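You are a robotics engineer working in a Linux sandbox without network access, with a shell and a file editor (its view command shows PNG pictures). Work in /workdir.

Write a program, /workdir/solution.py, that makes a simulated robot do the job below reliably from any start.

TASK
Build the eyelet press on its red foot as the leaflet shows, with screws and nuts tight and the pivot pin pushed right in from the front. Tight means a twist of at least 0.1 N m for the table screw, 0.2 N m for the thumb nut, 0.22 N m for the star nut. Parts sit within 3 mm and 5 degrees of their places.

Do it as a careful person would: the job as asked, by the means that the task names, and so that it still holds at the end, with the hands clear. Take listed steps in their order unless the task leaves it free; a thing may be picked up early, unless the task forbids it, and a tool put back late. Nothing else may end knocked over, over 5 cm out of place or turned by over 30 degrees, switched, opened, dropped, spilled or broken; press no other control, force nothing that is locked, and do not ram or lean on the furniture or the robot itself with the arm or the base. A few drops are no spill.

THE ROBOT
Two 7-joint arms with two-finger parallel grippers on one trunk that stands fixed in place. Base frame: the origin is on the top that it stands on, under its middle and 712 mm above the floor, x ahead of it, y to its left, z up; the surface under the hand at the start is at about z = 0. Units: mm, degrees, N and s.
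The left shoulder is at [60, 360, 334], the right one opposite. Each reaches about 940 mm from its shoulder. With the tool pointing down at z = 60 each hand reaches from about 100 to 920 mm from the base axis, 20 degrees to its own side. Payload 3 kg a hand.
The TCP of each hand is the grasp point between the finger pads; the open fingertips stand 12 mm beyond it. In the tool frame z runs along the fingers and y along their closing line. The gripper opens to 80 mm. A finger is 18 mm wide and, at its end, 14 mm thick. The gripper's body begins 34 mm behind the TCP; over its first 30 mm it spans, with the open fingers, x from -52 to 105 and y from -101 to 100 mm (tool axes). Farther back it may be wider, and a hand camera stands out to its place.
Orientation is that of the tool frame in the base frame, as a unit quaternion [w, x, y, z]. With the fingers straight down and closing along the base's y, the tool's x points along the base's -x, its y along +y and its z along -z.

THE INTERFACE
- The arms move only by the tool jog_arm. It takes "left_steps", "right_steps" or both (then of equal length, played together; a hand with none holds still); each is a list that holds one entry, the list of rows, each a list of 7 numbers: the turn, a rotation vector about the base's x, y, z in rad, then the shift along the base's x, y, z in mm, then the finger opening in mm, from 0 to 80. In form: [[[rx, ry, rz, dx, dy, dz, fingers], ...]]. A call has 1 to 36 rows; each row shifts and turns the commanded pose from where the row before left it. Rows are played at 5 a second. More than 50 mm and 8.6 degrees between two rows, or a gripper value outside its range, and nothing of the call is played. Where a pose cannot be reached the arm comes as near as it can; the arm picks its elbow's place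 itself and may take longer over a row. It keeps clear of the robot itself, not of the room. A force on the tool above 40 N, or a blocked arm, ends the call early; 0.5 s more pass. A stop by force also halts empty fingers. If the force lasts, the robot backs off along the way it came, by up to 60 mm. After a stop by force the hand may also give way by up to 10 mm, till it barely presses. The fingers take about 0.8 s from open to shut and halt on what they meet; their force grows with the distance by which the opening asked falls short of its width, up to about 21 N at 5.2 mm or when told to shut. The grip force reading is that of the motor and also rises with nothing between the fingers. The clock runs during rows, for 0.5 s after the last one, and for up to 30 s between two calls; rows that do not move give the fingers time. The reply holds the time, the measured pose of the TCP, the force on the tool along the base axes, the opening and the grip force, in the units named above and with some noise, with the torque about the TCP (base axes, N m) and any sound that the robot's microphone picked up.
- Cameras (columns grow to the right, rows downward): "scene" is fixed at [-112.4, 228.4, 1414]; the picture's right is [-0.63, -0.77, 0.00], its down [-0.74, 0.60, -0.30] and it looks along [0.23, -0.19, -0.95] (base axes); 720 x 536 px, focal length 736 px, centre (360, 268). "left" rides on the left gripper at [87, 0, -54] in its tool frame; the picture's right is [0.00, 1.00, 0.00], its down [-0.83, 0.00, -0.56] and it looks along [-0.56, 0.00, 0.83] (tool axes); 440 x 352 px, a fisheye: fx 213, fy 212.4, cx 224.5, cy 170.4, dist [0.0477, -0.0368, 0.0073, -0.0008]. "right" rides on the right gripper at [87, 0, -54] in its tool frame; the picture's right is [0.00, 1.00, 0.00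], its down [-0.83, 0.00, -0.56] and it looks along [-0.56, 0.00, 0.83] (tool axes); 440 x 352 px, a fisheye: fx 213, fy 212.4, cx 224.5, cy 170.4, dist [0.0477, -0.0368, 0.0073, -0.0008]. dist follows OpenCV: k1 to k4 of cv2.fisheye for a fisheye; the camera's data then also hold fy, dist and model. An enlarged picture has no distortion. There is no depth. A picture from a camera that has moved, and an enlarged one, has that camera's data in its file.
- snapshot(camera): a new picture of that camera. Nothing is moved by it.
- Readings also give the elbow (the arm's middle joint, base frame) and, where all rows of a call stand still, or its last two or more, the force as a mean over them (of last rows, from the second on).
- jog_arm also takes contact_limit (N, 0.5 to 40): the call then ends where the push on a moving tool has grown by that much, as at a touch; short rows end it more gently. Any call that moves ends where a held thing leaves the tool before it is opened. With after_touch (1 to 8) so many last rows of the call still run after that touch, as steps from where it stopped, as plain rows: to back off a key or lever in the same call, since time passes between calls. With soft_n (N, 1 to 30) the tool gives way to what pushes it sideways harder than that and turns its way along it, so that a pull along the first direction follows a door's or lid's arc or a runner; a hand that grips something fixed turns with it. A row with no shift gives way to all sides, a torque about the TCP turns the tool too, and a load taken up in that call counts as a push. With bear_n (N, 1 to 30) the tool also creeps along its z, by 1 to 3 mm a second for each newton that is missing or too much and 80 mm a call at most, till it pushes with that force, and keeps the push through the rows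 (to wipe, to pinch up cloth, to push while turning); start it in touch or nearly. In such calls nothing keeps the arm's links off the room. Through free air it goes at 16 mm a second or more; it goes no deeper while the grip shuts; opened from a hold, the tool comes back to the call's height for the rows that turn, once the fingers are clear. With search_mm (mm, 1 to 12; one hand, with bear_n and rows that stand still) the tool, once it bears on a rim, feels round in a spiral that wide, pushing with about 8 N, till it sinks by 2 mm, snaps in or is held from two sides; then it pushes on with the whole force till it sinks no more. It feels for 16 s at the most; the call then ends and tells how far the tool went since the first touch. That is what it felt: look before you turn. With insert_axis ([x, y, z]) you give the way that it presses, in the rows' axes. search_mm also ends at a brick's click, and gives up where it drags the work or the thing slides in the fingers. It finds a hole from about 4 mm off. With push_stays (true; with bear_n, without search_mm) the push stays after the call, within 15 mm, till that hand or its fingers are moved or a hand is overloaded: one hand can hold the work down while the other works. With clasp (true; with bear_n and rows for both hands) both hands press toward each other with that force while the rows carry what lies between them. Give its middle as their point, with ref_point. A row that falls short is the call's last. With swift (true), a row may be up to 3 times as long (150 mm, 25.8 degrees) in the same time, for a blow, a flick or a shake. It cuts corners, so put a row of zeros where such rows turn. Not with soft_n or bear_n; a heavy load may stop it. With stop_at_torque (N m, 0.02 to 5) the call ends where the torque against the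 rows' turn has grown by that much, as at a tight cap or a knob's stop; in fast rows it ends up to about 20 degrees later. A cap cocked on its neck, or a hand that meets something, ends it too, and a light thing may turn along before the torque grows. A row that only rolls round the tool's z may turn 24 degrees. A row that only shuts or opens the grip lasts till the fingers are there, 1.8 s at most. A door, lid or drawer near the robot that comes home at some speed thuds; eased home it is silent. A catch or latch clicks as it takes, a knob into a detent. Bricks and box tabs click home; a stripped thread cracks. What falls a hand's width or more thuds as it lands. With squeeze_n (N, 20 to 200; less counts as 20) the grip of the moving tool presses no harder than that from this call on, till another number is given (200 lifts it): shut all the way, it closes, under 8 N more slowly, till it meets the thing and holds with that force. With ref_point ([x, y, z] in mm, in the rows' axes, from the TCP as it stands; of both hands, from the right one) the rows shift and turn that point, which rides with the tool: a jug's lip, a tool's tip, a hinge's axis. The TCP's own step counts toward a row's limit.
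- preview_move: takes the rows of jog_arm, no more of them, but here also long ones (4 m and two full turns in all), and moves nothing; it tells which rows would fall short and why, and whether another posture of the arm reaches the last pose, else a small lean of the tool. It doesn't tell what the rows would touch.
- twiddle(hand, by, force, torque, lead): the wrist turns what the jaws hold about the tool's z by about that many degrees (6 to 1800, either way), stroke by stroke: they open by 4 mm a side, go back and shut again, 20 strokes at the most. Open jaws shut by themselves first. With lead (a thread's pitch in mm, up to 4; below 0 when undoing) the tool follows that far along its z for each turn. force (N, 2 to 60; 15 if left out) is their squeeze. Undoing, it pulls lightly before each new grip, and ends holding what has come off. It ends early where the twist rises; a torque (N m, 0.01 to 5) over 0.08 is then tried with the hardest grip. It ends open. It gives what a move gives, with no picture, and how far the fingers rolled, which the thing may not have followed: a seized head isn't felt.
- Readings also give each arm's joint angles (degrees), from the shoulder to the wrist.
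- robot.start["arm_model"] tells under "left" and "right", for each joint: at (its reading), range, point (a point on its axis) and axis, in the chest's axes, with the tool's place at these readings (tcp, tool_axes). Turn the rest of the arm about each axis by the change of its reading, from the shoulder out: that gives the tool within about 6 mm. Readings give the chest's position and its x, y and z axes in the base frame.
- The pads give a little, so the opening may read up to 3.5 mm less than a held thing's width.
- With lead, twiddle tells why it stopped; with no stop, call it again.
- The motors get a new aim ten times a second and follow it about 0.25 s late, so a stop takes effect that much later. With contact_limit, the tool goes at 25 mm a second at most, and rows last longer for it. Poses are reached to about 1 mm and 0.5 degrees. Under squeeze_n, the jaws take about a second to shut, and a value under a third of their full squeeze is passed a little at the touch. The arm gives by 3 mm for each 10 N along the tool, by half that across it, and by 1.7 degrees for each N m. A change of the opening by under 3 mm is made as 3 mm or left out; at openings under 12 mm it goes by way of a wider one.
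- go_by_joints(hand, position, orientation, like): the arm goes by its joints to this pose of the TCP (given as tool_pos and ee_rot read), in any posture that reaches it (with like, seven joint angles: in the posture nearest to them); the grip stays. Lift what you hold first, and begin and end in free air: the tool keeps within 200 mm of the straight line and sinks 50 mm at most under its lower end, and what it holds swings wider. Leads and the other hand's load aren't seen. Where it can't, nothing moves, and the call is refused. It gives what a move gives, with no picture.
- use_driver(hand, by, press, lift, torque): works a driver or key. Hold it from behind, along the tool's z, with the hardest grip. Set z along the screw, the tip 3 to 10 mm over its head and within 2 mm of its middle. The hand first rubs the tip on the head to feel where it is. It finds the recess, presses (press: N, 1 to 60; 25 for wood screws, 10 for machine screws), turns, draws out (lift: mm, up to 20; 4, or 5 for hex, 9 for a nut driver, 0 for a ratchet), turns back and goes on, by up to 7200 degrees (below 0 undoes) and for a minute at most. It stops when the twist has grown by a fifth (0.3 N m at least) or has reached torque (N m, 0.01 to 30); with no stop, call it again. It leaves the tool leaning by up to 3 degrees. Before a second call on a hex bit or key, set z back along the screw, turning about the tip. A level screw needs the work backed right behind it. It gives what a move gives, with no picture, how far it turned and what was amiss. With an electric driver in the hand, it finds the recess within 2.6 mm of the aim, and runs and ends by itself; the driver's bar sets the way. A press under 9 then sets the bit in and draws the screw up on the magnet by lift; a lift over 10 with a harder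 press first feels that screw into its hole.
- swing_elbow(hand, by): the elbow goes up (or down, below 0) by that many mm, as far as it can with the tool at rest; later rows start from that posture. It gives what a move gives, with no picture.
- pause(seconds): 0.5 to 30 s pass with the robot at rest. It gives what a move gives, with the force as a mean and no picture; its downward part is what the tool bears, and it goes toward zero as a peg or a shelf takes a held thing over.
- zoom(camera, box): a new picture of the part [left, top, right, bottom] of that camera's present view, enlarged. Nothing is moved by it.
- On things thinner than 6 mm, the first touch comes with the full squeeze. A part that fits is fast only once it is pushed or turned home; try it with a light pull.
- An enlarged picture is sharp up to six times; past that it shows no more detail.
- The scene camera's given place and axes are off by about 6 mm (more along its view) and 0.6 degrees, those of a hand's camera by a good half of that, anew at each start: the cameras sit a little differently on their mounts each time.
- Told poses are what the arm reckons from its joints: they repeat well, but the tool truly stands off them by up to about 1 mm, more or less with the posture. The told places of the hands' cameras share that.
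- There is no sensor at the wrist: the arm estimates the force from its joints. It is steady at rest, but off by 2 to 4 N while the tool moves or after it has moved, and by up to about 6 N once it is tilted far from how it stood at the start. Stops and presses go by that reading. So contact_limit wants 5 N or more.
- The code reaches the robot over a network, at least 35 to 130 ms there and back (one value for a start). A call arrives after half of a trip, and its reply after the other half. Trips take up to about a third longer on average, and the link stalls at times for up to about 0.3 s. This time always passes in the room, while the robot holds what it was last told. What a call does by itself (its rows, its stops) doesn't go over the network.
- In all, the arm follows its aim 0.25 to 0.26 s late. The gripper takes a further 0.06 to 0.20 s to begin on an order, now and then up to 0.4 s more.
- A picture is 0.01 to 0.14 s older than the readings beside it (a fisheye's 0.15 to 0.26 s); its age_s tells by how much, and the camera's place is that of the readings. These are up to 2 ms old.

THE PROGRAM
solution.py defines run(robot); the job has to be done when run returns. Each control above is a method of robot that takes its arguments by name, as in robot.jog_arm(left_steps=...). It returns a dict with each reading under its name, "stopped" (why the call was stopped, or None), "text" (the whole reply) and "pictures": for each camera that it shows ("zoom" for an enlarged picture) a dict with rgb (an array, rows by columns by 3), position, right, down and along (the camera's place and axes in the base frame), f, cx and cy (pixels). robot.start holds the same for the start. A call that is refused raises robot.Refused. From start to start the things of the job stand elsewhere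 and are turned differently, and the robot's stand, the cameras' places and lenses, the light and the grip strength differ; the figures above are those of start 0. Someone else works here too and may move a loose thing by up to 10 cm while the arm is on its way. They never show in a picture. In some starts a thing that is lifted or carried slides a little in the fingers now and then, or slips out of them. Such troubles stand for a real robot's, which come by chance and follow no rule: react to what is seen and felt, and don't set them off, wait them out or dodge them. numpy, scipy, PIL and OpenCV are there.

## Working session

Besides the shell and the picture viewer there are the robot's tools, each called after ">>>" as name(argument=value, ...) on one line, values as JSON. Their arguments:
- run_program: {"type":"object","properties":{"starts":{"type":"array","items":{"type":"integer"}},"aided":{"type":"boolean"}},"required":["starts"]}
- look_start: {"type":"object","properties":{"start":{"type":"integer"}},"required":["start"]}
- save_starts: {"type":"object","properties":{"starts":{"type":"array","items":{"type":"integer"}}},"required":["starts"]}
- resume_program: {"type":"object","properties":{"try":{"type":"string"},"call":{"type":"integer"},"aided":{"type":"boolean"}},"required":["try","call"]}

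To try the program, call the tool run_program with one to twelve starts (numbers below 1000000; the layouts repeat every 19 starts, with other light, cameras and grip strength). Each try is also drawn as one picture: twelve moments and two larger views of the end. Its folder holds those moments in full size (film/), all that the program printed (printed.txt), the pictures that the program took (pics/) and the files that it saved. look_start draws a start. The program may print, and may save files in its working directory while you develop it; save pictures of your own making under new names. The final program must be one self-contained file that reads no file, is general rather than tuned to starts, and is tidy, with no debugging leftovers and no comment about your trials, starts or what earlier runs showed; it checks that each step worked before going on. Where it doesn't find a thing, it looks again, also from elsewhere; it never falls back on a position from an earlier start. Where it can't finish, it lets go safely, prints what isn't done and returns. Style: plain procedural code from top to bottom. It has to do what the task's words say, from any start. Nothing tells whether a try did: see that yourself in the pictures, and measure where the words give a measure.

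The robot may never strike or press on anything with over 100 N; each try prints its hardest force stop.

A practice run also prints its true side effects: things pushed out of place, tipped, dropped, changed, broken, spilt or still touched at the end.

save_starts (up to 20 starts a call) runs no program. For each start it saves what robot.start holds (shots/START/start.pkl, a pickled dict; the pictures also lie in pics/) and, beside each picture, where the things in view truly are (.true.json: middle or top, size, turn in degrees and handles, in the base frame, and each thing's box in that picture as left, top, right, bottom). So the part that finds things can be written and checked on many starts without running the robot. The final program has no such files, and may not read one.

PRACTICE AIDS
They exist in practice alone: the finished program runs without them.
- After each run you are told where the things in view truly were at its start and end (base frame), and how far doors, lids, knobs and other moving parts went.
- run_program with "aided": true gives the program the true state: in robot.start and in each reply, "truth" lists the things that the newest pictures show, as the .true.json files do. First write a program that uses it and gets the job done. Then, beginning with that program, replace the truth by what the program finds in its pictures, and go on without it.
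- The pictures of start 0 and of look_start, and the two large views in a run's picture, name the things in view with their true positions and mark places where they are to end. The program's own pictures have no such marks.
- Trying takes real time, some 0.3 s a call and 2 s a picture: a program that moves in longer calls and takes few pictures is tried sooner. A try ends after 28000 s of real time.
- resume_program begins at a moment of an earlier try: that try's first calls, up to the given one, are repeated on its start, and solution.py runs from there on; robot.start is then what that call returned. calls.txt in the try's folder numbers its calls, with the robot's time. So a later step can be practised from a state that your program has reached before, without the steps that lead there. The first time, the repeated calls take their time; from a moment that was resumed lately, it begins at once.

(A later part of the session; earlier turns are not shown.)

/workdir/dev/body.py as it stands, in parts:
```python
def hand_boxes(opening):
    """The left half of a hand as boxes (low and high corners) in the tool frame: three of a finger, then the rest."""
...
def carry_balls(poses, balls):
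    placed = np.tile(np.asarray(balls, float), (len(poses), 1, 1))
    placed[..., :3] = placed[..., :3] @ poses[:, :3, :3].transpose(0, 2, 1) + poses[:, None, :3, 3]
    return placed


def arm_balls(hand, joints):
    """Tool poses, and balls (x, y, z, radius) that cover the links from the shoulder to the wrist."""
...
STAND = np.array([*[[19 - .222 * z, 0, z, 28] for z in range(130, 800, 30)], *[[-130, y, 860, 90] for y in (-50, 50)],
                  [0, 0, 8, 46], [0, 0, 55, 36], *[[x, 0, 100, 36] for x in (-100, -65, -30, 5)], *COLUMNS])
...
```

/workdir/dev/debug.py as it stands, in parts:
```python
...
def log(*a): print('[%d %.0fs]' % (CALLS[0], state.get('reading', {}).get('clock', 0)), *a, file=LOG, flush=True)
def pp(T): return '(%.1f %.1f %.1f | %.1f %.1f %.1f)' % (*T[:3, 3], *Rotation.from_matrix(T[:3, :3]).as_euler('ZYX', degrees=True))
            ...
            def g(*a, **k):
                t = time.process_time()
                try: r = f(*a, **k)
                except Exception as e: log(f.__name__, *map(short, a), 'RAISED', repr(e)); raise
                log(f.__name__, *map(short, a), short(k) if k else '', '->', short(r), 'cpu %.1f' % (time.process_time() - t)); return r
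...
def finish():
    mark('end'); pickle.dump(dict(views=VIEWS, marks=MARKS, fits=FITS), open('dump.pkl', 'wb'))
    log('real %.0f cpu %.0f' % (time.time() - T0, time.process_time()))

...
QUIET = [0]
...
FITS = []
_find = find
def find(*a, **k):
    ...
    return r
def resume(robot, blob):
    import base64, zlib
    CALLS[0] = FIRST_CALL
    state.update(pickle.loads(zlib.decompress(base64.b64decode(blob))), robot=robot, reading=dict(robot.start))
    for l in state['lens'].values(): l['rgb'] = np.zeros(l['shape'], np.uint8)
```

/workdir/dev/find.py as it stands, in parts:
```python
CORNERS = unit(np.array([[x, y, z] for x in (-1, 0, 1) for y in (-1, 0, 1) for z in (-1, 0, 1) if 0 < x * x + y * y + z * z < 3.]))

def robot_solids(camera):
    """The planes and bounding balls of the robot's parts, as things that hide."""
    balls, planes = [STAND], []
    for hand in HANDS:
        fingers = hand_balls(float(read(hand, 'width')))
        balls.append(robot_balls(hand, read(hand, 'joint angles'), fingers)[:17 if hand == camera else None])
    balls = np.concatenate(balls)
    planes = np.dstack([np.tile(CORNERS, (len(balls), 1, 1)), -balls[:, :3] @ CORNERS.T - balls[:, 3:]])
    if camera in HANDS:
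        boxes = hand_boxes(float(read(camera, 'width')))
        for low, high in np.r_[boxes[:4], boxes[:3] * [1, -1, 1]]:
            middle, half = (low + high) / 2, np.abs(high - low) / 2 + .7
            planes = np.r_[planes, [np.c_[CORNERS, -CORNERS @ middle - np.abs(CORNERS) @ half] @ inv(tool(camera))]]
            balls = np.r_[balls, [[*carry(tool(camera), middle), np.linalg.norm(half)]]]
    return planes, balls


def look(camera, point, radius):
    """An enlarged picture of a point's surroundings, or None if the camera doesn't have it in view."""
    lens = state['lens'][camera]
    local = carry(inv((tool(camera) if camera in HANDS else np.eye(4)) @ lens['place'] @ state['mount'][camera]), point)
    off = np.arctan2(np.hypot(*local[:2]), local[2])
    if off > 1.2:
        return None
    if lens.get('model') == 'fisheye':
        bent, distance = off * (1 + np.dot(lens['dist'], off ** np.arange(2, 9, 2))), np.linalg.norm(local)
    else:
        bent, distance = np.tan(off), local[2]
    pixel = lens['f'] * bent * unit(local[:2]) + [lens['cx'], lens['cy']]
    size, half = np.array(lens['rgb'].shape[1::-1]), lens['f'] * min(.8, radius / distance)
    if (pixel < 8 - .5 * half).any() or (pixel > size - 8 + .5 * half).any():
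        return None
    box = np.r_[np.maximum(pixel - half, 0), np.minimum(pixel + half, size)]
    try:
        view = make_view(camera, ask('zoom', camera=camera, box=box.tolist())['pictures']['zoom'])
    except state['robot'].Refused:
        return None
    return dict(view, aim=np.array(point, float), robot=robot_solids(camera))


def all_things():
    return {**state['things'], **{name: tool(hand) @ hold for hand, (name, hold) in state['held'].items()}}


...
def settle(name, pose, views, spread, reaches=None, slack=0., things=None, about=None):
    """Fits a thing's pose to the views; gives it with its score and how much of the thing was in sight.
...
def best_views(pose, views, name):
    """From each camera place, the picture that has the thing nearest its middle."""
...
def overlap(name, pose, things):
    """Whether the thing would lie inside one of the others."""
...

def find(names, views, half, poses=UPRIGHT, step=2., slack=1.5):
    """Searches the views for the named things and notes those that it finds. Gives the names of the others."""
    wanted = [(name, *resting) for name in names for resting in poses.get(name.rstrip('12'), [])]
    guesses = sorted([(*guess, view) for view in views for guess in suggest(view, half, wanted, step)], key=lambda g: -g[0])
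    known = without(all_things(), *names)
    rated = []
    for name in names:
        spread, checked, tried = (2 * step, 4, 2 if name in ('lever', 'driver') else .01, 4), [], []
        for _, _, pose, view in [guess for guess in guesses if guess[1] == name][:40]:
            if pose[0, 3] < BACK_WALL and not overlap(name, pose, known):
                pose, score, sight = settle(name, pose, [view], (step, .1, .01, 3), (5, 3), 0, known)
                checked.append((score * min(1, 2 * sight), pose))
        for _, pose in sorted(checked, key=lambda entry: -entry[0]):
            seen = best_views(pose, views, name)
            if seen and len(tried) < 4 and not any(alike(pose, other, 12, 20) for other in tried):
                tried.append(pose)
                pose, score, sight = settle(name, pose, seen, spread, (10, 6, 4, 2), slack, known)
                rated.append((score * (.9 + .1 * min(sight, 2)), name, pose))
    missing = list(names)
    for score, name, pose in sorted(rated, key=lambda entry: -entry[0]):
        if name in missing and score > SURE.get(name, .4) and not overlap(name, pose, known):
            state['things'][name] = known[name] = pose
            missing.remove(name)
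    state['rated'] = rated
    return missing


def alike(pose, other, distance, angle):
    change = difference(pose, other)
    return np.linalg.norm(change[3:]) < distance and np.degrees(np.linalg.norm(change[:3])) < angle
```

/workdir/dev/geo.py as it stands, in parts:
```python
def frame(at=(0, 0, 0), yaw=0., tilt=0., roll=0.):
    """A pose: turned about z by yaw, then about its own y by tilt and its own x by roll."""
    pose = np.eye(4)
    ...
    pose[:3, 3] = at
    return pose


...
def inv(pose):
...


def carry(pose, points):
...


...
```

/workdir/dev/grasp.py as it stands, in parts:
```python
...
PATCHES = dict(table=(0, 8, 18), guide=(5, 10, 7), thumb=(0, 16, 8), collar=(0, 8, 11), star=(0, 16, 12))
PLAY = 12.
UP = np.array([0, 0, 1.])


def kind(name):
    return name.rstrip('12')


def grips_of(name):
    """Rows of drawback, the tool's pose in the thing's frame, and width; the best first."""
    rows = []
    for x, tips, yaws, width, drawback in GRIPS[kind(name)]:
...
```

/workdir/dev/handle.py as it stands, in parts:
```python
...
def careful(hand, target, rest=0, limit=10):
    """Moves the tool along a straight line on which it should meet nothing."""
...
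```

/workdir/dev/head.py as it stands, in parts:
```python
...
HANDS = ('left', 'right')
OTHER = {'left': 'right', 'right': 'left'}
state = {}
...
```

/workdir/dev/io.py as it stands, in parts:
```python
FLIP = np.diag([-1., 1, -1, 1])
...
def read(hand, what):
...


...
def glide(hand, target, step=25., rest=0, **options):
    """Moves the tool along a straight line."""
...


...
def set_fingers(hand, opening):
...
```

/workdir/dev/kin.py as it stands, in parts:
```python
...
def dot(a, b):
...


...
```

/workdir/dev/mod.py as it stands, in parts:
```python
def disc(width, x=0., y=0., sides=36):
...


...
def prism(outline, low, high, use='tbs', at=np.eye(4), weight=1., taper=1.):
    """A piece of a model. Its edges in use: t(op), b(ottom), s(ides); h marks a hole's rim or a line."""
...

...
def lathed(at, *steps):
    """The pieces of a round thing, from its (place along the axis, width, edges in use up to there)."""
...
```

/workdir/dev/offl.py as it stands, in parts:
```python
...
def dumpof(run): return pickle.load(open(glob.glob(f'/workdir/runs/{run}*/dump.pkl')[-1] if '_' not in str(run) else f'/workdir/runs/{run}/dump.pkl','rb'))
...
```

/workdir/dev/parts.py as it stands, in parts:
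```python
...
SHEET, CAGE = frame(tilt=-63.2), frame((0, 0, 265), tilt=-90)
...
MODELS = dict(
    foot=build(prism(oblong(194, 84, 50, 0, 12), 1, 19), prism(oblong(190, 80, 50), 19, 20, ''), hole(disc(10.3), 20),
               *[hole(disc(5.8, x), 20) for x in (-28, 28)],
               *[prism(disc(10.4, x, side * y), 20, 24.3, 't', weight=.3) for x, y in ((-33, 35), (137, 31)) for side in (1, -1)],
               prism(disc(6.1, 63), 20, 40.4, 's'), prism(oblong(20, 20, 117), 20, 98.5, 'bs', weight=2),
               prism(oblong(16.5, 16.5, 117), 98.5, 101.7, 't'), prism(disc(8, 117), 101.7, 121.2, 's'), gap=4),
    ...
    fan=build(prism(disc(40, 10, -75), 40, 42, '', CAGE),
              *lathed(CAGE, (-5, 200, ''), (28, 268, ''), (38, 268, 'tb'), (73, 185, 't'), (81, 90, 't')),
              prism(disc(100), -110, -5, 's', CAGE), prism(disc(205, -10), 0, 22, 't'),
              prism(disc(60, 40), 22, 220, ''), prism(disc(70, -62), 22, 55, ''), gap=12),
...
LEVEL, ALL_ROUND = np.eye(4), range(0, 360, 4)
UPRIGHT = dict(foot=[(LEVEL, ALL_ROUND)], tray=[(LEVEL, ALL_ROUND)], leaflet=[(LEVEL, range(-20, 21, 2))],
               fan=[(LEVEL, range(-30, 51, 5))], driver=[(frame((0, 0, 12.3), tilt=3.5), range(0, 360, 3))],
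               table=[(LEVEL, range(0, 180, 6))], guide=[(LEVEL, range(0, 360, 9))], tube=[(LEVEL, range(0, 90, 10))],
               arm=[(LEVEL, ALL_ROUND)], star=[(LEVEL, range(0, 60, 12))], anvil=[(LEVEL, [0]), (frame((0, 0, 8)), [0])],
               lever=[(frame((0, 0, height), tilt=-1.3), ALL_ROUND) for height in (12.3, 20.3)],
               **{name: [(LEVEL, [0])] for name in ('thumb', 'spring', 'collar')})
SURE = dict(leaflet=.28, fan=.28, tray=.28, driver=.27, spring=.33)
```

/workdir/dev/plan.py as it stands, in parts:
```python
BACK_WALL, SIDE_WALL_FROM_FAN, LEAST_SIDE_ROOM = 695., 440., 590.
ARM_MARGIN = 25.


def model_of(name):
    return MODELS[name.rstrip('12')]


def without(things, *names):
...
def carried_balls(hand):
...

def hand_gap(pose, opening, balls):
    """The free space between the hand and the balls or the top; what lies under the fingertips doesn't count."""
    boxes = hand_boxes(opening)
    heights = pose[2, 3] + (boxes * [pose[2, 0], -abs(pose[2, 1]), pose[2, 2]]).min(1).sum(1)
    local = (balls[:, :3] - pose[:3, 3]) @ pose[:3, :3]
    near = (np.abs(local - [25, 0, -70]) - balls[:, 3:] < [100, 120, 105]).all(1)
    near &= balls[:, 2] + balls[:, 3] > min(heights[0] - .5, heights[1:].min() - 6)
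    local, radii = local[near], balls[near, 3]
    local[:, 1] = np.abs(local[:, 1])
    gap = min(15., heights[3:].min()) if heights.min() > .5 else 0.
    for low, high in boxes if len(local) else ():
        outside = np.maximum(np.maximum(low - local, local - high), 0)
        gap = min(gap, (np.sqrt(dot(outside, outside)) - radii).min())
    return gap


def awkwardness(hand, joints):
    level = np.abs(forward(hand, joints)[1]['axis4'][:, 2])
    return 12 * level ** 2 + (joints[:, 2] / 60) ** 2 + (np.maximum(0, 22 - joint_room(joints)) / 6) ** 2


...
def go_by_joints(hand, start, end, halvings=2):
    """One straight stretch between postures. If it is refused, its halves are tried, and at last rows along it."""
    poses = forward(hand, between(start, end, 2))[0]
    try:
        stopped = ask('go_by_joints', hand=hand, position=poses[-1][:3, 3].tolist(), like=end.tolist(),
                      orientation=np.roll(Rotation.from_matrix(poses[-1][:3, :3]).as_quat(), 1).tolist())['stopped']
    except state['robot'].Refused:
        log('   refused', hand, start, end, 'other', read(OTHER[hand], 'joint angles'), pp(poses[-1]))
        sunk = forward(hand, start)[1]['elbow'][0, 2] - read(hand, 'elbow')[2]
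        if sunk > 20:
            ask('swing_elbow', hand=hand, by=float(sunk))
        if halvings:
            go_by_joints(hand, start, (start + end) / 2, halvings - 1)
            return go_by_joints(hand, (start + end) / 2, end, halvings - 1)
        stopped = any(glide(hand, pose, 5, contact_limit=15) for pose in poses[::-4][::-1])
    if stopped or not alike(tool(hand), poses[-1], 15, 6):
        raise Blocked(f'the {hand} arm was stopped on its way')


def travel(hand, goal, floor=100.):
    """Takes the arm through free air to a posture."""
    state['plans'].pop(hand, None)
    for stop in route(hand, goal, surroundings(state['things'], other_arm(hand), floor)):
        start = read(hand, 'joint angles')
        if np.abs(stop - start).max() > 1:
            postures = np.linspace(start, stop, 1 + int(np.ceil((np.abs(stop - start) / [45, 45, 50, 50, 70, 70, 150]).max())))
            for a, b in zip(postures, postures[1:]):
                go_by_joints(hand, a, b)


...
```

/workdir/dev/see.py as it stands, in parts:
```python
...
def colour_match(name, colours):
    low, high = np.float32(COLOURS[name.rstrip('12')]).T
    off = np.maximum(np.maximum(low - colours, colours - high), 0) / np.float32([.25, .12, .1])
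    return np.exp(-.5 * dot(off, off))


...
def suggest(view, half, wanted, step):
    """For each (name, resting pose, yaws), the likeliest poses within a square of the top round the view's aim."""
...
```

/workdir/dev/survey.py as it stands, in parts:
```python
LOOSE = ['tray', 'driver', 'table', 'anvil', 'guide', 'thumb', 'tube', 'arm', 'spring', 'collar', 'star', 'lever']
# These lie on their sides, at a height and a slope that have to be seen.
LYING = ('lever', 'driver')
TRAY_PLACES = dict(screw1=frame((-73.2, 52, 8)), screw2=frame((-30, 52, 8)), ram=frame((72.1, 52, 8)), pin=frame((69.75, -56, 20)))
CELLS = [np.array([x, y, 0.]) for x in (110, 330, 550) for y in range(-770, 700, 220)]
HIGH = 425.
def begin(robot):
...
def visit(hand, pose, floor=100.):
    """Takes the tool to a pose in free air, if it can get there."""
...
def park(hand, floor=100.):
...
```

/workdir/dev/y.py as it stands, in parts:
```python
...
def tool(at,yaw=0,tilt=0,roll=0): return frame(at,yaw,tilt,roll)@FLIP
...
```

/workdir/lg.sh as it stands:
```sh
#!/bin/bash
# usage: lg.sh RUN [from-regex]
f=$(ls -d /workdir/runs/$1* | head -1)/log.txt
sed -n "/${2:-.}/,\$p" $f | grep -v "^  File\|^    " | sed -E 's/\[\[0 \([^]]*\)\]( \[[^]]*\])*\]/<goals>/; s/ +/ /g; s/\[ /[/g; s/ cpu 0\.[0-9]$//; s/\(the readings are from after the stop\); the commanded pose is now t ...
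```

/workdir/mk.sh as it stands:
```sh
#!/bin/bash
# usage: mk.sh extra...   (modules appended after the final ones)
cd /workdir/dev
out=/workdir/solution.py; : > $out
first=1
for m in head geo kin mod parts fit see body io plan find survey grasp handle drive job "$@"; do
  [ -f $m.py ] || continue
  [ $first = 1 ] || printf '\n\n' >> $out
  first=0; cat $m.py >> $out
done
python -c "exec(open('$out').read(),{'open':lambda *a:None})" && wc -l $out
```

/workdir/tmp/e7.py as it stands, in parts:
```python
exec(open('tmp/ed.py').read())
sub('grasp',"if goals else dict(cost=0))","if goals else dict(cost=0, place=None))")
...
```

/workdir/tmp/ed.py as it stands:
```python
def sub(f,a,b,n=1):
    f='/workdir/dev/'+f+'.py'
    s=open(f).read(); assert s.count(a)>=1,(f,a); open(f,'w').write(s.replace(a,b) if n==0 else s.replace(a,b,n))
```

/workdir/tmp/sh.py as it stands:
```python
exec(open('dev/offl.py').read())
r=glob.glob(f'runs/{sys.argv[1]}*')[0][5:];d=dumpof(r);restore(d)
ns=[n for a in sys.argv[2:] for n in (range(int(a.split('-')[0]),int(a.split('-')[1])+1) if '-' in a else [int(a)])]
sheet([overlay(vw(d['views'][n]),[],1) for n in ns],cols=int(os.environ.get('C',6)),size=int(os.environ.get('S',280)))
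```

View /workdir/tmp/a.png

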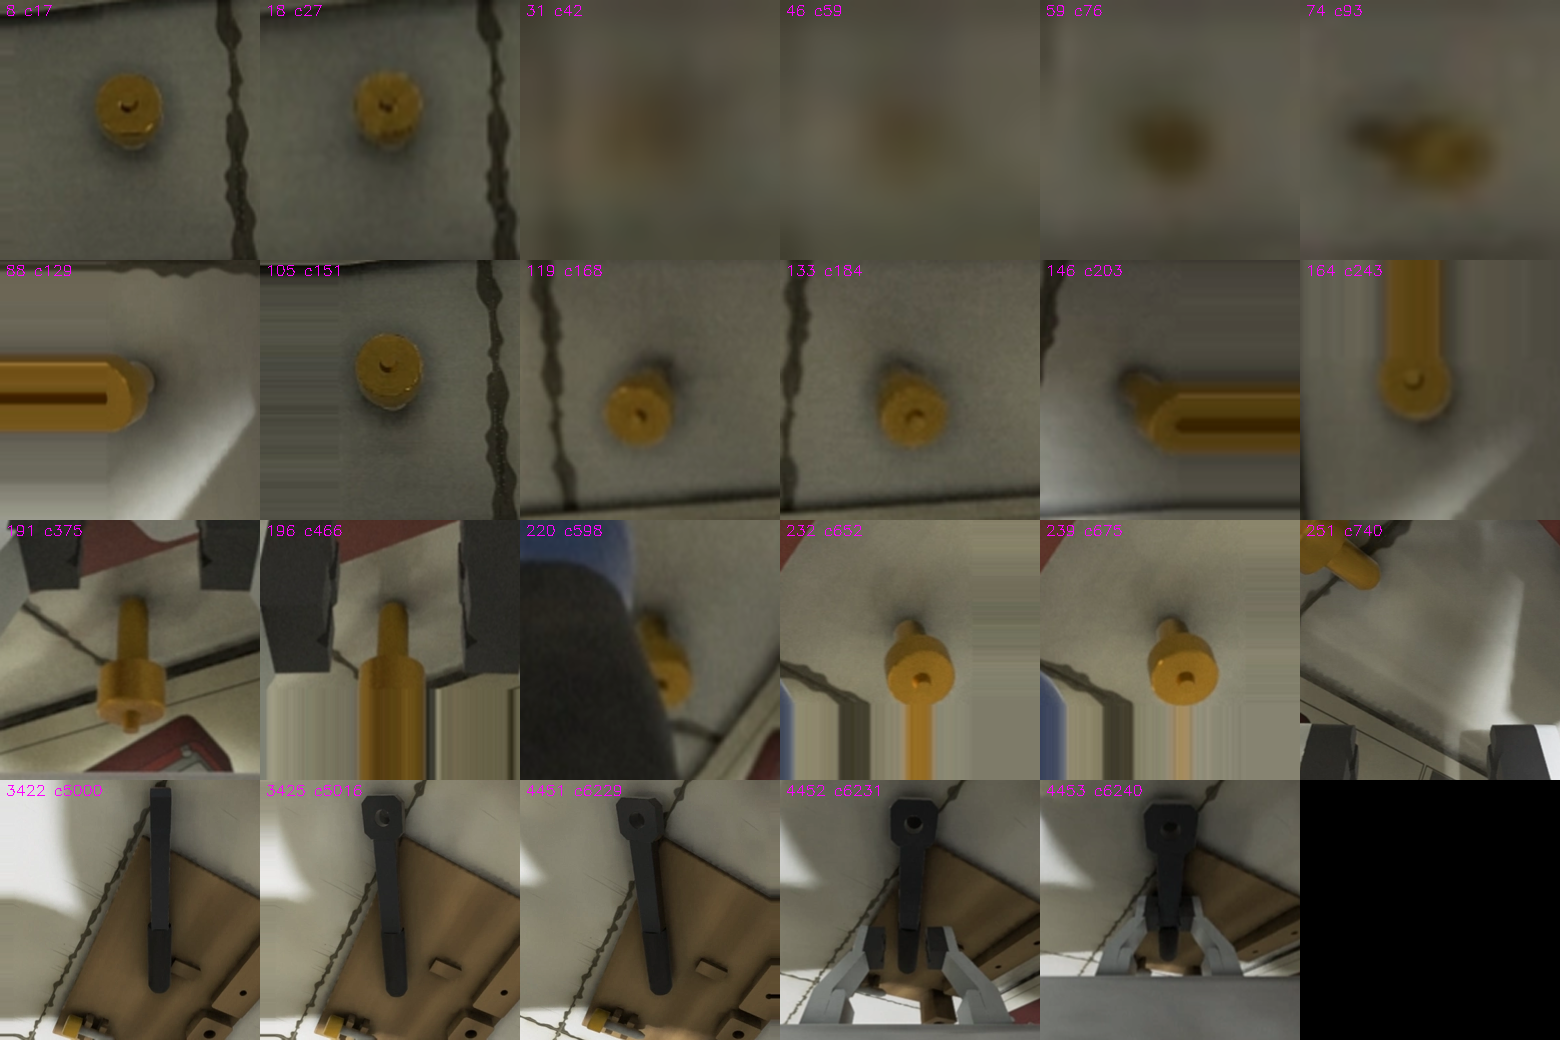

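```bash
cd /workdir && cat > dev/e12.py <<'E'
def run(robot):
    try:
        begin(robot)
        for hand in HANDS: park(hand, HIGH)
        P = np.array([330, -40, 400.])
        for label, A, B in (('square', frame(P, 90, 45) @ FLIP, frame(P, -90, 45) @ FLIP),
                            ('facing', frame(P, 90, 90) @ FLIP, frame(P, -90, 90) @ FLIP @ frame(yaw=90))):
            for hand, T in (('left', A), ('right', B)):
                set_fingers(hand, 26.)
                log(label, hand, T[:3, 2], visit(hand, T @ frame((0, 0, -110))))
            careful('left', A @ frame((0, 0, -8)), 2)
            for d in (60, 45, 35, 28, 24) + ((15, 8) if label == 'facing' else ()):
                s = glide('right', B @ frame((0, 0, -d)), 4, 2, contact_limit=8)
                log(d, 'at', (inv(B) @ tool('right'))[:3, 3], (inv(A) @ tool('left'))[:3, 3], s)
            look('left', P, 70); look('right', P, 70); look('scene', P, 200)
            glide('right', B @ frame((0, 0, -110)), 5); glide('left', A @ frame((0, 0, -110)), 5)
            for hand in HANDS: park(hand)
    except Exception: log(traceback.format_exc())
    finish()
E
./mk.sh debug e12
```

```text
2044 /workdir/solution.py
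```

>>> run_program(starts=[16])

```text
start 16: the program ran to its end; ended at 105 s after 55 calls; force stops 0; side effects: none; picture: runs/037_start16/film.png
truly, at the start (base frame, mm): press table middle [323.0, 282.0, 4.0], turned 124.0 degrees; eyelet anvil middle [428.0, 77.0, 17.0], turned 112.0 degrees; edge guide middle [224.0, 393.0, 9.0], turned -141.0 degrees; spacer tube middle [239.0, 264.0, 30.0], turned 70.0 degrees; press arm middle [464.0, 346.0, 39.0], turned 13.0 degrees; clamp collar middle [83.0, 468.0, 4.0], turned -74.0 degrees; return spring middle [211.0, 324.0, 13.0], turned -15.0 degrees; press ram middle [413.0, -220.0, 52.0], turned -87.0 degrees; press lever middle [307.0, -88.0, 16.0], turned 121.0 degrees; pivot pin middle [317.0, -224.0, 20.0], turned -87.0 degrees; table screw middle [404.0, -76.0, 19.0], turned -87.0 degrees; table screw middle [406.0, -119.0, 19.0], turned -87.0 degrees; thumb nut middle [265.0, 12.0, 8.0], turned -84.0 degrees; star nut middle [159.0, -151.0, 8.0], turned -98.0 degrees; desk fan vanes middle [414.0, 544.0, 265.0], turned to 0.0 degrees (shut 0.0, open 180.0); leaflet middle [573.0, 9.0, 133.0], turned -85.0 degrees
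truly, at the end (base frame, mm): press table middle [323.0, 282.0, 4.0], turned 124.0 degrees; eyelet anvil middle [428.0, 77.0, 17.0], turned 112.0 degrees; edge guide middle [224.0, 393.0, 9.0], turned -141.0 degrees; spacer tube middle [239.0, 264.0, 30.0], turned 70.0 degrees; press arm middle [464.0, 346.0, 39.0], turned 13.0 degrees; clamp collar middle [83.0, 468.0, 4.0], turned -74.0 degrees; return spring middle [211.0, 324.0, 13.0], turned -15.0 degrees; press ram middle [413.0, -220.0, 52.0], turned -87.0 degrees; press lever middle [307.0, -88.0, 16.0], turned 121.0 degrees; pivot pin middle [317.0, -224.0, 20.0], turned -87.0 degrees; table screw middle [404.0, -76.0, 19.0], turned -87.0 degrees; table screw middle [406.0, -119.0, 19.0], turned -87.0 degrees; thumb nut middle [265.0, 12.0, 8.0], turned -84.0 degrees; star nut middle [159.0, -151.0, 8.0], turned -98.0 degrees; desk fan vanes middle [414.0, 544.0, 265.0], turned to 0.0 degrees (shut 0.0, open 180.0)
truly, parts that move: desk fan vanes turns from 0 (shut) to 180 (open) degrees: 0 at the start, 0 to 0 on the way, 0 at the end
```

```bash
cd /workdir && W=250 ./lg.sh 037; C=3 S=400 python tmp/sh.py 037 0-5
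```

```text
[10 14s] square left [-0. -0.71 -0.71] True
[14 22s] square right [-0. 0.71 -0.71] True
[16 30s] 60 at [-0.28 0.2 -60.39] [1.98 0.3 -7.5 ] None
[17 32s] 45 at [0.78 0.6 -46.6 ] [0.42 0.1 -7.07] None
[18 34s] > jog_arm stopped in row 4 (right hand): the force on the tool changed by as much as was asked (hand on the other arm); the commanded pose now lies on the row's line, as far along as the tool got
[18 34s] 35 at [1.56 0.6 -43.7 ] [-1.63 0.2 -7. ] stopped in row 4 (right hand): the force on the tool changed by as much as was asked (hand on the other arm); the commanded pose now lies on the row's line, as far along as the tool got
[19 35s] > jog_arm stopped in row 3 (right hand): the force on the tool changed by as much as was asked (hand on the other arm); the commanded pose now lies on the row's line, as far along as the tool got
[19 35s] 28 at [1.34 0.7 -40.66] [-4.45 0. -6.15] stopped in row 3 (right hand): the force on the tool changed by as much as was asked (hand on the other arm); the commanded pose now lies on the row's line, as far along as the tool got
[20 36s] > jog_arm stopped in row 4 (right hand): the force on the tool changed by as much as was asked (hand on the other arm); the commanded pose now lies on the row's line, as far along as the tool got
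[20 36s] 24 at [1.56 1. -37.9 ] [-6.58 -0.4 -6.01] stopped in row 4 (right hand): the force on the tool changed by as much as was asked (hand on the other arm); the commanded pose now lies on the row's line, as far along as the tool got
[31 57s] facing left [-0. -1. -0.] True
[36 66s] facing right [-0. 1. -0.] True
[38 75s] 60 at [0.2 -0.1 -60.9] [-0.5 0.2 -7.1] None
[39 77s] 45 at [-0.5 0.3 -44.6] [-0.5 0.2 -7.1] None
[40 78s] 35 at [0.1 -0.3 -35.2] [-0.5 0.2 -7. ] None
[41 80s] 28 at [0.4 -0.3 -27.7] [-0.4 0.2 -7.1] None
[42 81s] 24 at [-0.2 0.5 -24.2] [-0.5 0.2 -7.1] None
[43 82s] 15 at [0.1 -0.3 -14.6] [-0.5 0.2 -7. ] None
[44 84s] 8 at [0.5 0.2 -8. ] [-0.4 0.2 -7.1] None
[55 105s] MARK end
[55 105s] real 63 cpu 1
```

```bash
cd /workdir && python - <<'E'
exec(open('tmp/ed.py').read())
# parts
sub('parts',"""              *lathed(CAGE, (-5, 200, ''), (28, 268, ''), (38, 268, 'tb'), (73, 185, 't'), (81, 90, 't')),
              prism(disc(100), -110, -5, 's', CAGE), prism(disc(205, -10), 0, 22, 't'),""",
"""              *lathed(CAGE, (-5, 200, ''), (28, 268, '')), prism(disc(268), 28, 38, 't', CAGE, 3),
              *lathed(CAGE, (38, 268, ''), (73, 185, 't'), (81, 90, 't')),
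              prism(disc(100), -110, -5, '', CAGE), prism(disc(205, -10), 0, 22, 't'),""")
sub('parts',"UPRIGHT = dict(foot","# The poses of things that are the right way up, and the yaws in which they are looked for.\nUPRIGHT = dict(foot")
sub('parts',"""               **{name: [(LEVEL, [0])] for name in ('thumb', 'spring', 'collar')})
""","""               pin=[(frame((0, 0, 9.4), roll=-8.7), range(0, 360, 10))],
               **{name: [(LEVEL, [0])] for name in ('thumb', 'spring', 'collar', 'screw', 'ram')})
# The tilts and rolls in which parts may come to rest when they fall.
FALLEN = dict(screw=[(81.5, 0), (180, 0)], anvil=[(76, 0), (90, 0), (152, 0)], thumb=[(51.5, 0), (90, 0), (180, 0)],
              guide=[(90, 0), (-90, 0), (-14.5, 180), (0, 90), (0, -90)], tube=[(90, 0)], arm=[(0, 92), (0, -92)], spring=[(90, 0)],
              ram=[(86.3, 0), (180, 0)], star=[(90, 0), (180, 0)], lever=[(2, 90)], pin=[(0, 90)])
# The axes of round things.
AXES = dict(driver=0, pin=1, **dict.fromkeys(('screw', 'anvil', 'thumb', 'spring', 'collar', 'ram'), 2))
# The score from which a thing counts as found, where it isn't the usual one.
""")
# plan
sub('plan',"""def model_of(name):
    return MODELS[name.rstrip('12')]
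""","""def kind(name):
    return name.rstrip('12')


def model_of(name):
    return MODELS[kind(name)]
""")
sub('grasp',"""def kind(name):
    return name.rstrip('12')


""","")
sub('see',"COLOURS[name.rstrip('12')]","COLOURS[kind(name)]")
s=open('dev/plan.py').read();a=s.index('def hand_gap');b=s.index('def awkwardness')
open('dev/plan.py','w').write(s[:a]+'''def box_gap(pose, opening, points, radii=0.):
    """The free space between the hand and points or balls, up to 15."""
    local, radii, gap = (points - pose[:3, 3]) @ pose[:3, :3], radii + np.zeros(len(points)), 15.
    near = (np.abs(local - [25, 0, -70]) - radii[:, None] < [100, 120, 105]).all(1)
    local, radii = local[near], radii[near]
    local[:, 1] = np.abs(local[:, 1])
    for low, high in hand_boxes(opening) if len(local) else ():
        outside = np.maximum(np.maximum(low - local, local - high), 0)
        gap = min(gap, (np.sqrt(dot(outside, outside)) - radii).min())
    return gap


def hand_heights(pose, opening):
    """The height of each of the hand's boxes over the top."""
    return pose[2, 3] + (hand_boxes(opening) * [pose[2, 0], -abs(pose[2, 1]), pose[2, 2]]).min(1).sum(1)


def hand_gap(pose, opening, balls):
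    """The free space between the hand and the balls or the top; what lies under the fingertips doesn't count."""
    heights = hand_heights(pose, opening)
    if heights.min() < .5:
        return 0.
    balls = balls[balls[:, 2] + balls[:, 3] > min(heights[0] - .5, heights[1:].min() - 6)]
    return min(heights[3:].min(), box_gap(pose, opening, balls[:, :3], balls[:, 3]))


def hands_gap(*grips):
    """The free space between two hands, each given by its pose and its width, while either comes or goes open."""
    grid, gap = np.array(list(product(*[np.linspace(0, 1, count) for count in (5, 13, 5)]))), 15.
    for ((pose, width), (other, wide)), back in product((grips, grips[::-1]), (0, 20, 50)):
        points = np.concatenate([low + grid * (high - low) for low, high in hand_boxes(wide)])
        gap = gap and min(gap, box_gap(pose @ frame((0, 0, -back)), width + PLAY, carry(other, np.r_[points, points * [1, -1, 1]])))
    return gap


'''+s[b:])
sub('plan',"ARM_MARGIN = 25.\n","ARM_MARGIN = 25.\n# How much wider than a thing the fingers open.\nPLAY = 12.\n")
sub('grasp',"PLAY = 12.\n","")
sub('plan',"""    state['plans'].pop(hand, None)
    for stop in route""","""    state['plans'].pop(hand, None)
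    floor = min(floor, (carry_balls(tool(hand)[None], carried_balls(hand))[0] @ [0, 0, 1, -1]).min() - 12)
    for stop in route""")
sub('plan',"""        log('   refused', hand, start, end, 'other', read(OTHER[hand], 'joint angles'), pp(poses[-1]))
""","")
# find
s=open('dev/find.py').read();a=s.index('def robot_solids');b=s.index('def look(')
s=s[:a]+'''def robot_solids(camera):
    """The planes and bounding balls of the robot's parts, as things that hide."""
    balls = np.concatenate([STAND, *[arm_balls(hand, read(hand, 'joint angles'))[1][0, :17 if hand == camera else None] for hand in HANDS]])
    planes = np.dstack([np.tile(CORNERS, (len(balls), 1, 1)), -balls[:, :3] @ CORNERS.T - balls[:, 3:]])
    for hand in HANDS:
        boxes = hand_boxes(float(read(hand, 'width')))
        for low, high in np.r_[boxes[:4 if hand == camera else None], boxes[:3] * [1, -1, 1]]:
            middle, half = (low + high) / 2, np.abs(high - low) / 2 + .7
            planes = np.r_[planes, [np.c_[CORNERS, -CORNERS @ middle - np.abs(CORNERS) @ half] @ inv(tool(hand))]]
            balls = np.r_[balls, [[*carry(tool(hand), middle), np.linalg.norm(half)]]]
    return planes, balls


'''+s[b:]
a=s.index('def find(');b=s.index('def alike')
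s=s[:a]+'''def candidates(wanted, views, half, step=2., slack=1.5, count=4):
    """Rows of score, name and pose for the likeliest few of each wanted (name, resting pose, yaws); the best first."""
    guesses = sorted([(*guess, view) for view in views for guess in suggest(view, half, wanted, step)], key=lambda g: -g[0])
    names = list(dict.fromkeys(row[0] for row in wanted))
    known, rated = without(all_things(), *names), []
    for name in names:
        spread, checked, tried = (2 * step, 4, 2 if name in LYING else .01, 4), [], []
        for _, _, pose, view in [guess for guess in guesses if guess[1] == name][:10 * count]:
            if pose[0, 3] < BACK_WALL and not overlap(name, pose, known):
                pose, score, sight = settle(name, pose, [view], (step, .1, .01, 3), (5, 3), 0, known)
                checked.append((score * min(1, 2 * sight), pose))
        for _, pose in sorted(checked, key=lambda entry: -entry[0]):
            seen = best_views(pose, views, name)
            if seen and len(tried) < count and not any(alike(pose, other, 12, 20) for other in tried):
                tried.append(pose)
                pose, score, sight = settle(name, pose, seen, spread, (10, 6, 4, 2), slack, known)
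                rated.append((score * (.9 + .1 * min(sight, 2)), name, pose))
    return sorted(rated, key=lambda entry: -entry[0])


def find(names, views, half, step=2., slack=1.5):
    """Searches the views for the named things, standing upright, and notes those that it finds. Gives the names of the others."""
    missing = list(names)
    for score, name, pose in candidates([(name, *row) for name in names for row in UPRIGHT[name]], views, half, step, slack) if names else ():
        if name in missing and score > SURE.get(name, .4) and not overlap(name, pose, without(all_things(), *missing)):
            state['things'][name] = pose
            missing.remove(name)
    return missing


'''+s[b:]
open('dev/find.py','w').write(s)
sub('survey',"""# These lie on their sides, at a height and a slope that have to be seen.
LYING = ('lever', 'driver')
""","")
sub('parts',"# The axes of round things.","# These lie on their sides, at a height and a slope that have to be seen.\nLYING = ('lever', 'driver')\n# The axes of round things.")
s=open('dev/debug.py').read();a=s.index('_find = find');b=s.index('def resume')
open('dev/debug.py','w').write(s[:a]+'''_candidates = candidates
def candidates(*a, **k):
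    QUIET[0] += 1
    try: r = _candidates(*a, **k)
    finally: QUIET[0] -= 1
    for n in dict.fromkeys(x[1] for x in r):
        R = [x for x in r if x[1] == n]
        log('   found', n, pp(R[0][2]), ' '.join('%.2f' % x[0] for x in R))
    return r
'''+s[b:])
E
cat > tmp/q.py <<'E'
exec(open('dev/offl.py').read())
for n,rows in FALLEN.items():
    sk=MODELS[n]['skin']
    for t,r in rows:
        p=carry(frame(tilt=t,roll=r),sk);low=p[p[:,2]<p[:,2].min()+.25]
        print(n,t,r,np.ptp(low[:,:2],axis=0).round(1))
d=dumpof('036_start54');print([ (w['size'],round(w['f'])) for w in d['views'][250:252]+d['views'][20:23]+d['views'][3:5]])
E
python tmp/q.py
```

```text
screw 81.5 0 [18.8  1. ]
screw 180 0 [9. 9.]
anvil 76 0 [21.1  3.5]
anvil 90 0 [9.5 3.5]
anvil 152 0 [8.8 3.5]
thumb 51.5 0 [8.8 4.5]
thumb 90 0 [9.2 4.5]
thumb 180 0 [25.8 25.8]
guide 90 0 [10.  44.8]
guide -90 0 [18. 48.]
guide -14.5 180 [ 0.5 48. ]
guide 0 90 [34. 18.]
guide 0 -90 [31.1 18. ]
tube 90 0 [60.  25.2]
arm 0 92 [140.4   5.4]
arm 0 -92 [137.4   5.4]
spring 90 0 [26.   3.9]
ram 86.3 0 [82.5  3.8]
ram 180 0 [22. 22.]
star 90 0 [11.  0.]
star 180 0 [38.4 34.4]
lever 2 90 [88. 24.]
pin 0 90 [19. 19.]
[(array([440, 440]), 940), (array([440, 440]), 479), (array([440, 440]), 392), (array([440, 440]), 466), (array([440, 440]), 522), (array([720, 536]), 1542), (array([720, 536]), 1539)]
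```

```bash
cd /workdir && cat mk.sh res.sh lg.sh && wc -l dev/*.py && cat dev/head.py dev/geo.py dev/kin.py
```

```text
#!/bin/bash
# usage: mk.sh extra...   (modules appended after the final ones)
cd /workdir/dev
out=/workdir/solution.py; : > $out
first=1
for m in head geo kin mod parts fit see body io plan find survey grasp handle drive job "$@"; do
  [ -f $m.py ] || continue
  [ $first = 1 ] || printf '\n\n' >> $out
  first=0; cat $m.py >> $out
done
python -c "exec(open('$out').read(),{'open':lambda *a:None})" && wc -l $out
#!/bin/bash
# usage: res.sh RUN MARK module   -> builds solution.py that resumes from that mark
cd /workdir
python - "$1" "$2" <<'P'
import pickle,sys,glob,zlib,base64
r=glob.glob(f'runs/{sys.argv[1]}*')[0];d=pickle.load(open(r+'/dump.pkl','rb'))
m=[x for x in d['marks'] if x[0]==sys.argv[2]][-1]
open('dev/blob.py','w').write('FIRST_CALL = %d\nBLOB = %r\n'%(m[1],base64.b64encode(zlib.compress(pickle.dumps(m[2])))))
print('try',r[5:],'call',m[1])
P
./mk.sh debug blob $3
#!/bin/bash
# usage: lg.sh RUN [from-regex]
f=$(ls -d /workdir/runs/$1* | head -1)/log.txt
sed -n "/${2:-.}/,\$p" $f | grep -v "^  File\|^    " | sed -E 's/\[\[0 \([^]]*\)\]( \[[^]]*\])*\]/<goals>/; s/ +/ /g; s/\[ /[/g; s/ cpu 0\.[0-9]$//; s/\(the readings are from after the stop\); the commanded pose is now the measured one//; s/-0\.0([ )])/0\1/g; s/ 0\.0([ )])/ 0\1/g' | cut -c1-${W:-230}
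     2 dev/blob.py
    46 dev/body.py
    10 dev/data.py
    74 dev/debug.py
   149 dev/drive.py
    28 dev/e1.py
    22 dev/e10.py
    34 dev/e11.py
    19 dev/e12.py
    33 dev/e2.py
    38 dev/e3.py
    29 dev/e4.py
    16 dev/e5.py
    13 dev/e6.py
    14 dev/e7.py
    16 dev/e8.py
    96 dev/e9.py
   136 dev/find.py
   112 dev/fit.py
    26 dev/geo.py
   178 dev/grasp.py
   264 dev/handle.py
    21 dev/head.py
    63 dev/io.py
   239 dev/job.py
    80 dev/kin.py
    89 dev/mod.py
    58 dev/off.py
    25 dev/offl.py
    15 dev/offsee.py
    74 dev/parts.py
   202 dev/plan.py
   120 dev/see.py
    10 dev/showshots.py
     1 dev/step.py
   147 dev/survey.py
     8 dev/t1.py
    18 dev/t2.py
    11 dev/watch.py
    75 dev/xlib.py
    44 dev/y.py
  2655 total
"""Builds the eyelet press on its foot, step by step as the leaflet shows. Units: mm, degrees, N."""
from itertools import combinations, product

import cv2
import numpy as np
from scipy.optimize import least_squares
from scipy.sparse.csgraph import dijkstra
from scipy.spatial import cKDTree
from scipy.spatial.transform import Rotation

HANDS = ('left', 'right')
OTHER = {'left': 'right', 'right': 'left'}
state = {}


class Trouble(Exception):
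    """A step did not work."""


class Blocked(Trouble):
    """An arm could not go the way that was planned."""
def frame(at=(0, 0, 0), yaw=0., tilt=0., roll=0.):
    """A pose: turned about z by yaw, then about its own y by tilt and its own x by roll."""
    pose = np.eye(4)
    pose[:3, :3] = Rotation.from_euler('ZYX', [yaw, tilt, roll], degrees=True).as_matrix()
    pose[:3, 3] = at
    return pose


def nudge(step):
    """The pose that shifts by step[:3] (mm) and turns by the rotation vector step[3:] (degrees)."""
    pose = np.eye(4)
    pose[:3, :3] = cv2.Rodrigues(np.radians(np.array(step[3:], float)))[0]
    pose[:3, 3] = step[:3]
    return pose


def inv(pose):
    return np.linalg.inv(pose)


def carry(pose, points):
    return np.asarray(points, float) @ pose[:3, :3].T + pose[:3, 3]


def yaw_of(pose):
    return np.degrees(np.arctan2(pose[1, 0], pose[0, 0]))
SHOULDER = {'left': np.array([60., 360., 334.]), 'right': np.array([60., -360., 334.])}
MIRROR = {'left': np.array([-1., 1, -1, 1, -1, 1, -1]), 'right': np.ones(7)}
JOINT_RANGE = np.array([[-164., 164], [-99, 99], [-164, 164], [6, 174], [-164, 164], [-33, 179], [-209, 119]])
UPPER, FORE, CRANK, WRIST, HAND = 316., 384., 82.5, 88., 207.


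def dot(a, b):
    return (a * b).sum(-1)


def unit(v):
    return v / (np.linalg.norm(v, axis=-1, keepdims=True) + 1e-12)


def spin(v, axis, angle):
    """Turns vectors that stand square to the axis about it (rad)."""
    return v * np.cos(angle)[..., None] + np.cross(axis, v) * np.sin(angle)[..., None]


def angle_about(axis, a, b):
    return np.arctan2(dot(axis, np.cross(a, b)), dot(a, b))


def forward(hand, joints):
    """Tool poses (n, 4, 4) and the arm's skeleton for rows of joint angles."""
    q = np.radians(np.atleast_2d(joints) * MIRROR[hand]).T
    up = np.tile([0., 0, 1], (q.shape[1], 1))
    axis2 = spin(np.tile([0., 1, 0], (q.shape[1], 1)), up, q[0])
    upper = spin(up, axis2, q[1])
    axis4 = spin(axis2, upper, q[2])
    fore = spin(upper, axis4, q[3])
    axis6 = spin(axis4, fore, q[4])
    z = spin(fore, axis6, q[5])
    back = np.cross(axis6, z)
    x = spin(back, z, q[6])
    top = SHOULDER[hand] + UPPER * upper
    elbow = top + CRANK * np.cross(axis4, upper)
    root = elbow - CRANK * np.cross(axis4, fore)
    wrist = root + FORE * fore
    knuckle = wrist - WRIST * back
    poses = np.tile(np.eye(4), (len(z), 1, 1))
    poses[:, :3] = np.stack([x, np.cross(z, x), z, knuckle + HAND * z], -1)
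    return poses, dict(top=top, elbow=elbow, root=root, wrist=wrist, knuckle=knuckle,
                       axis2=axis2, axis4=axis4, axis6=axis6, upper=upper, fore=fore)


def inverse(hand, pose, last=np.arange(-207., 119, 4)):
    """All elbow-up postures that reach the pose, one or two for each angle of the last joint."""
    z = np.tile(pose[:3, 2], (len(last), 1))
    back = spin(np.tile(pose[:3, 0], (len(last), 1)), z, -np.radians(last) * MIRROR[hand][6])
    axis6 = np.cross(z, back)
    reach = pose[:3, 3] - HAND * z + WRIST * back - SHOULDER[hand]
    d = np.linalg.norm(reach, axis=1)
    n = reach / d[:, None]
    a, b = np.hypot(UPPER, CRANK), np.hypot(FORE, CRANK)
    found = []
    with np.errstate(invalid='ignore', divide='ignore'):
        alpha = np.arccos((a * a + d * d - b * b) / (2 * a * d)) + np.arctan2(CRANK, UPPER)
        beta = np.arccos((b * b + d * d - a * a) / (2 * b * d)) + np.arctan2(CRANK, FORE)
        across = axis6 - n * dot(n, axis6)[:, None]
        swivel = np.arccos(dot(n, axis6) / np.tan(beta) / np.linalg.norm(across, axis=1))
        for side in (1, -1):
            out = spin(unit(across), n, side * swivel)
            upper = n * np.cos(alpha)[:, None] + out * np.sin(alpha)[:, None]
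            fore = n * np.cos(beta)[:, None] - out * np.sin(beta)[:, None]
            axis4 = np.cross(out, n)
            for flip in (1, -1):
                q1 = np.arctan2(flip * upper[:, 1], flip * upper[:, 0])
                axis2 = np.stack([-np.sin(q1), np.cos(q1), 0 * q1], -1)
                q6 = (angle_about(axis6, fore, z) + 1.) % (2 * np.pi) - 1.
                q = np.stack([q1, flip * np.arccos(upper[:, 2]), angle_about(upper, axis2, axis4), alpha + beta,
                              angle_about(fore, axis4, axis6), q6, q1], -1)
                q = np.degrees(q) * MIRROR[hand]
                q[:, 6] = last
                found.append(q[(joint_room(q) > 0) & (out[:, 2] > 0)])
    return np.concatenate(found)


def joint_room(q):
    return np.minimum(q - JOINT_RANGE[:, 0], JOINT_RANGE[:, 1] - q).min(-1)
```

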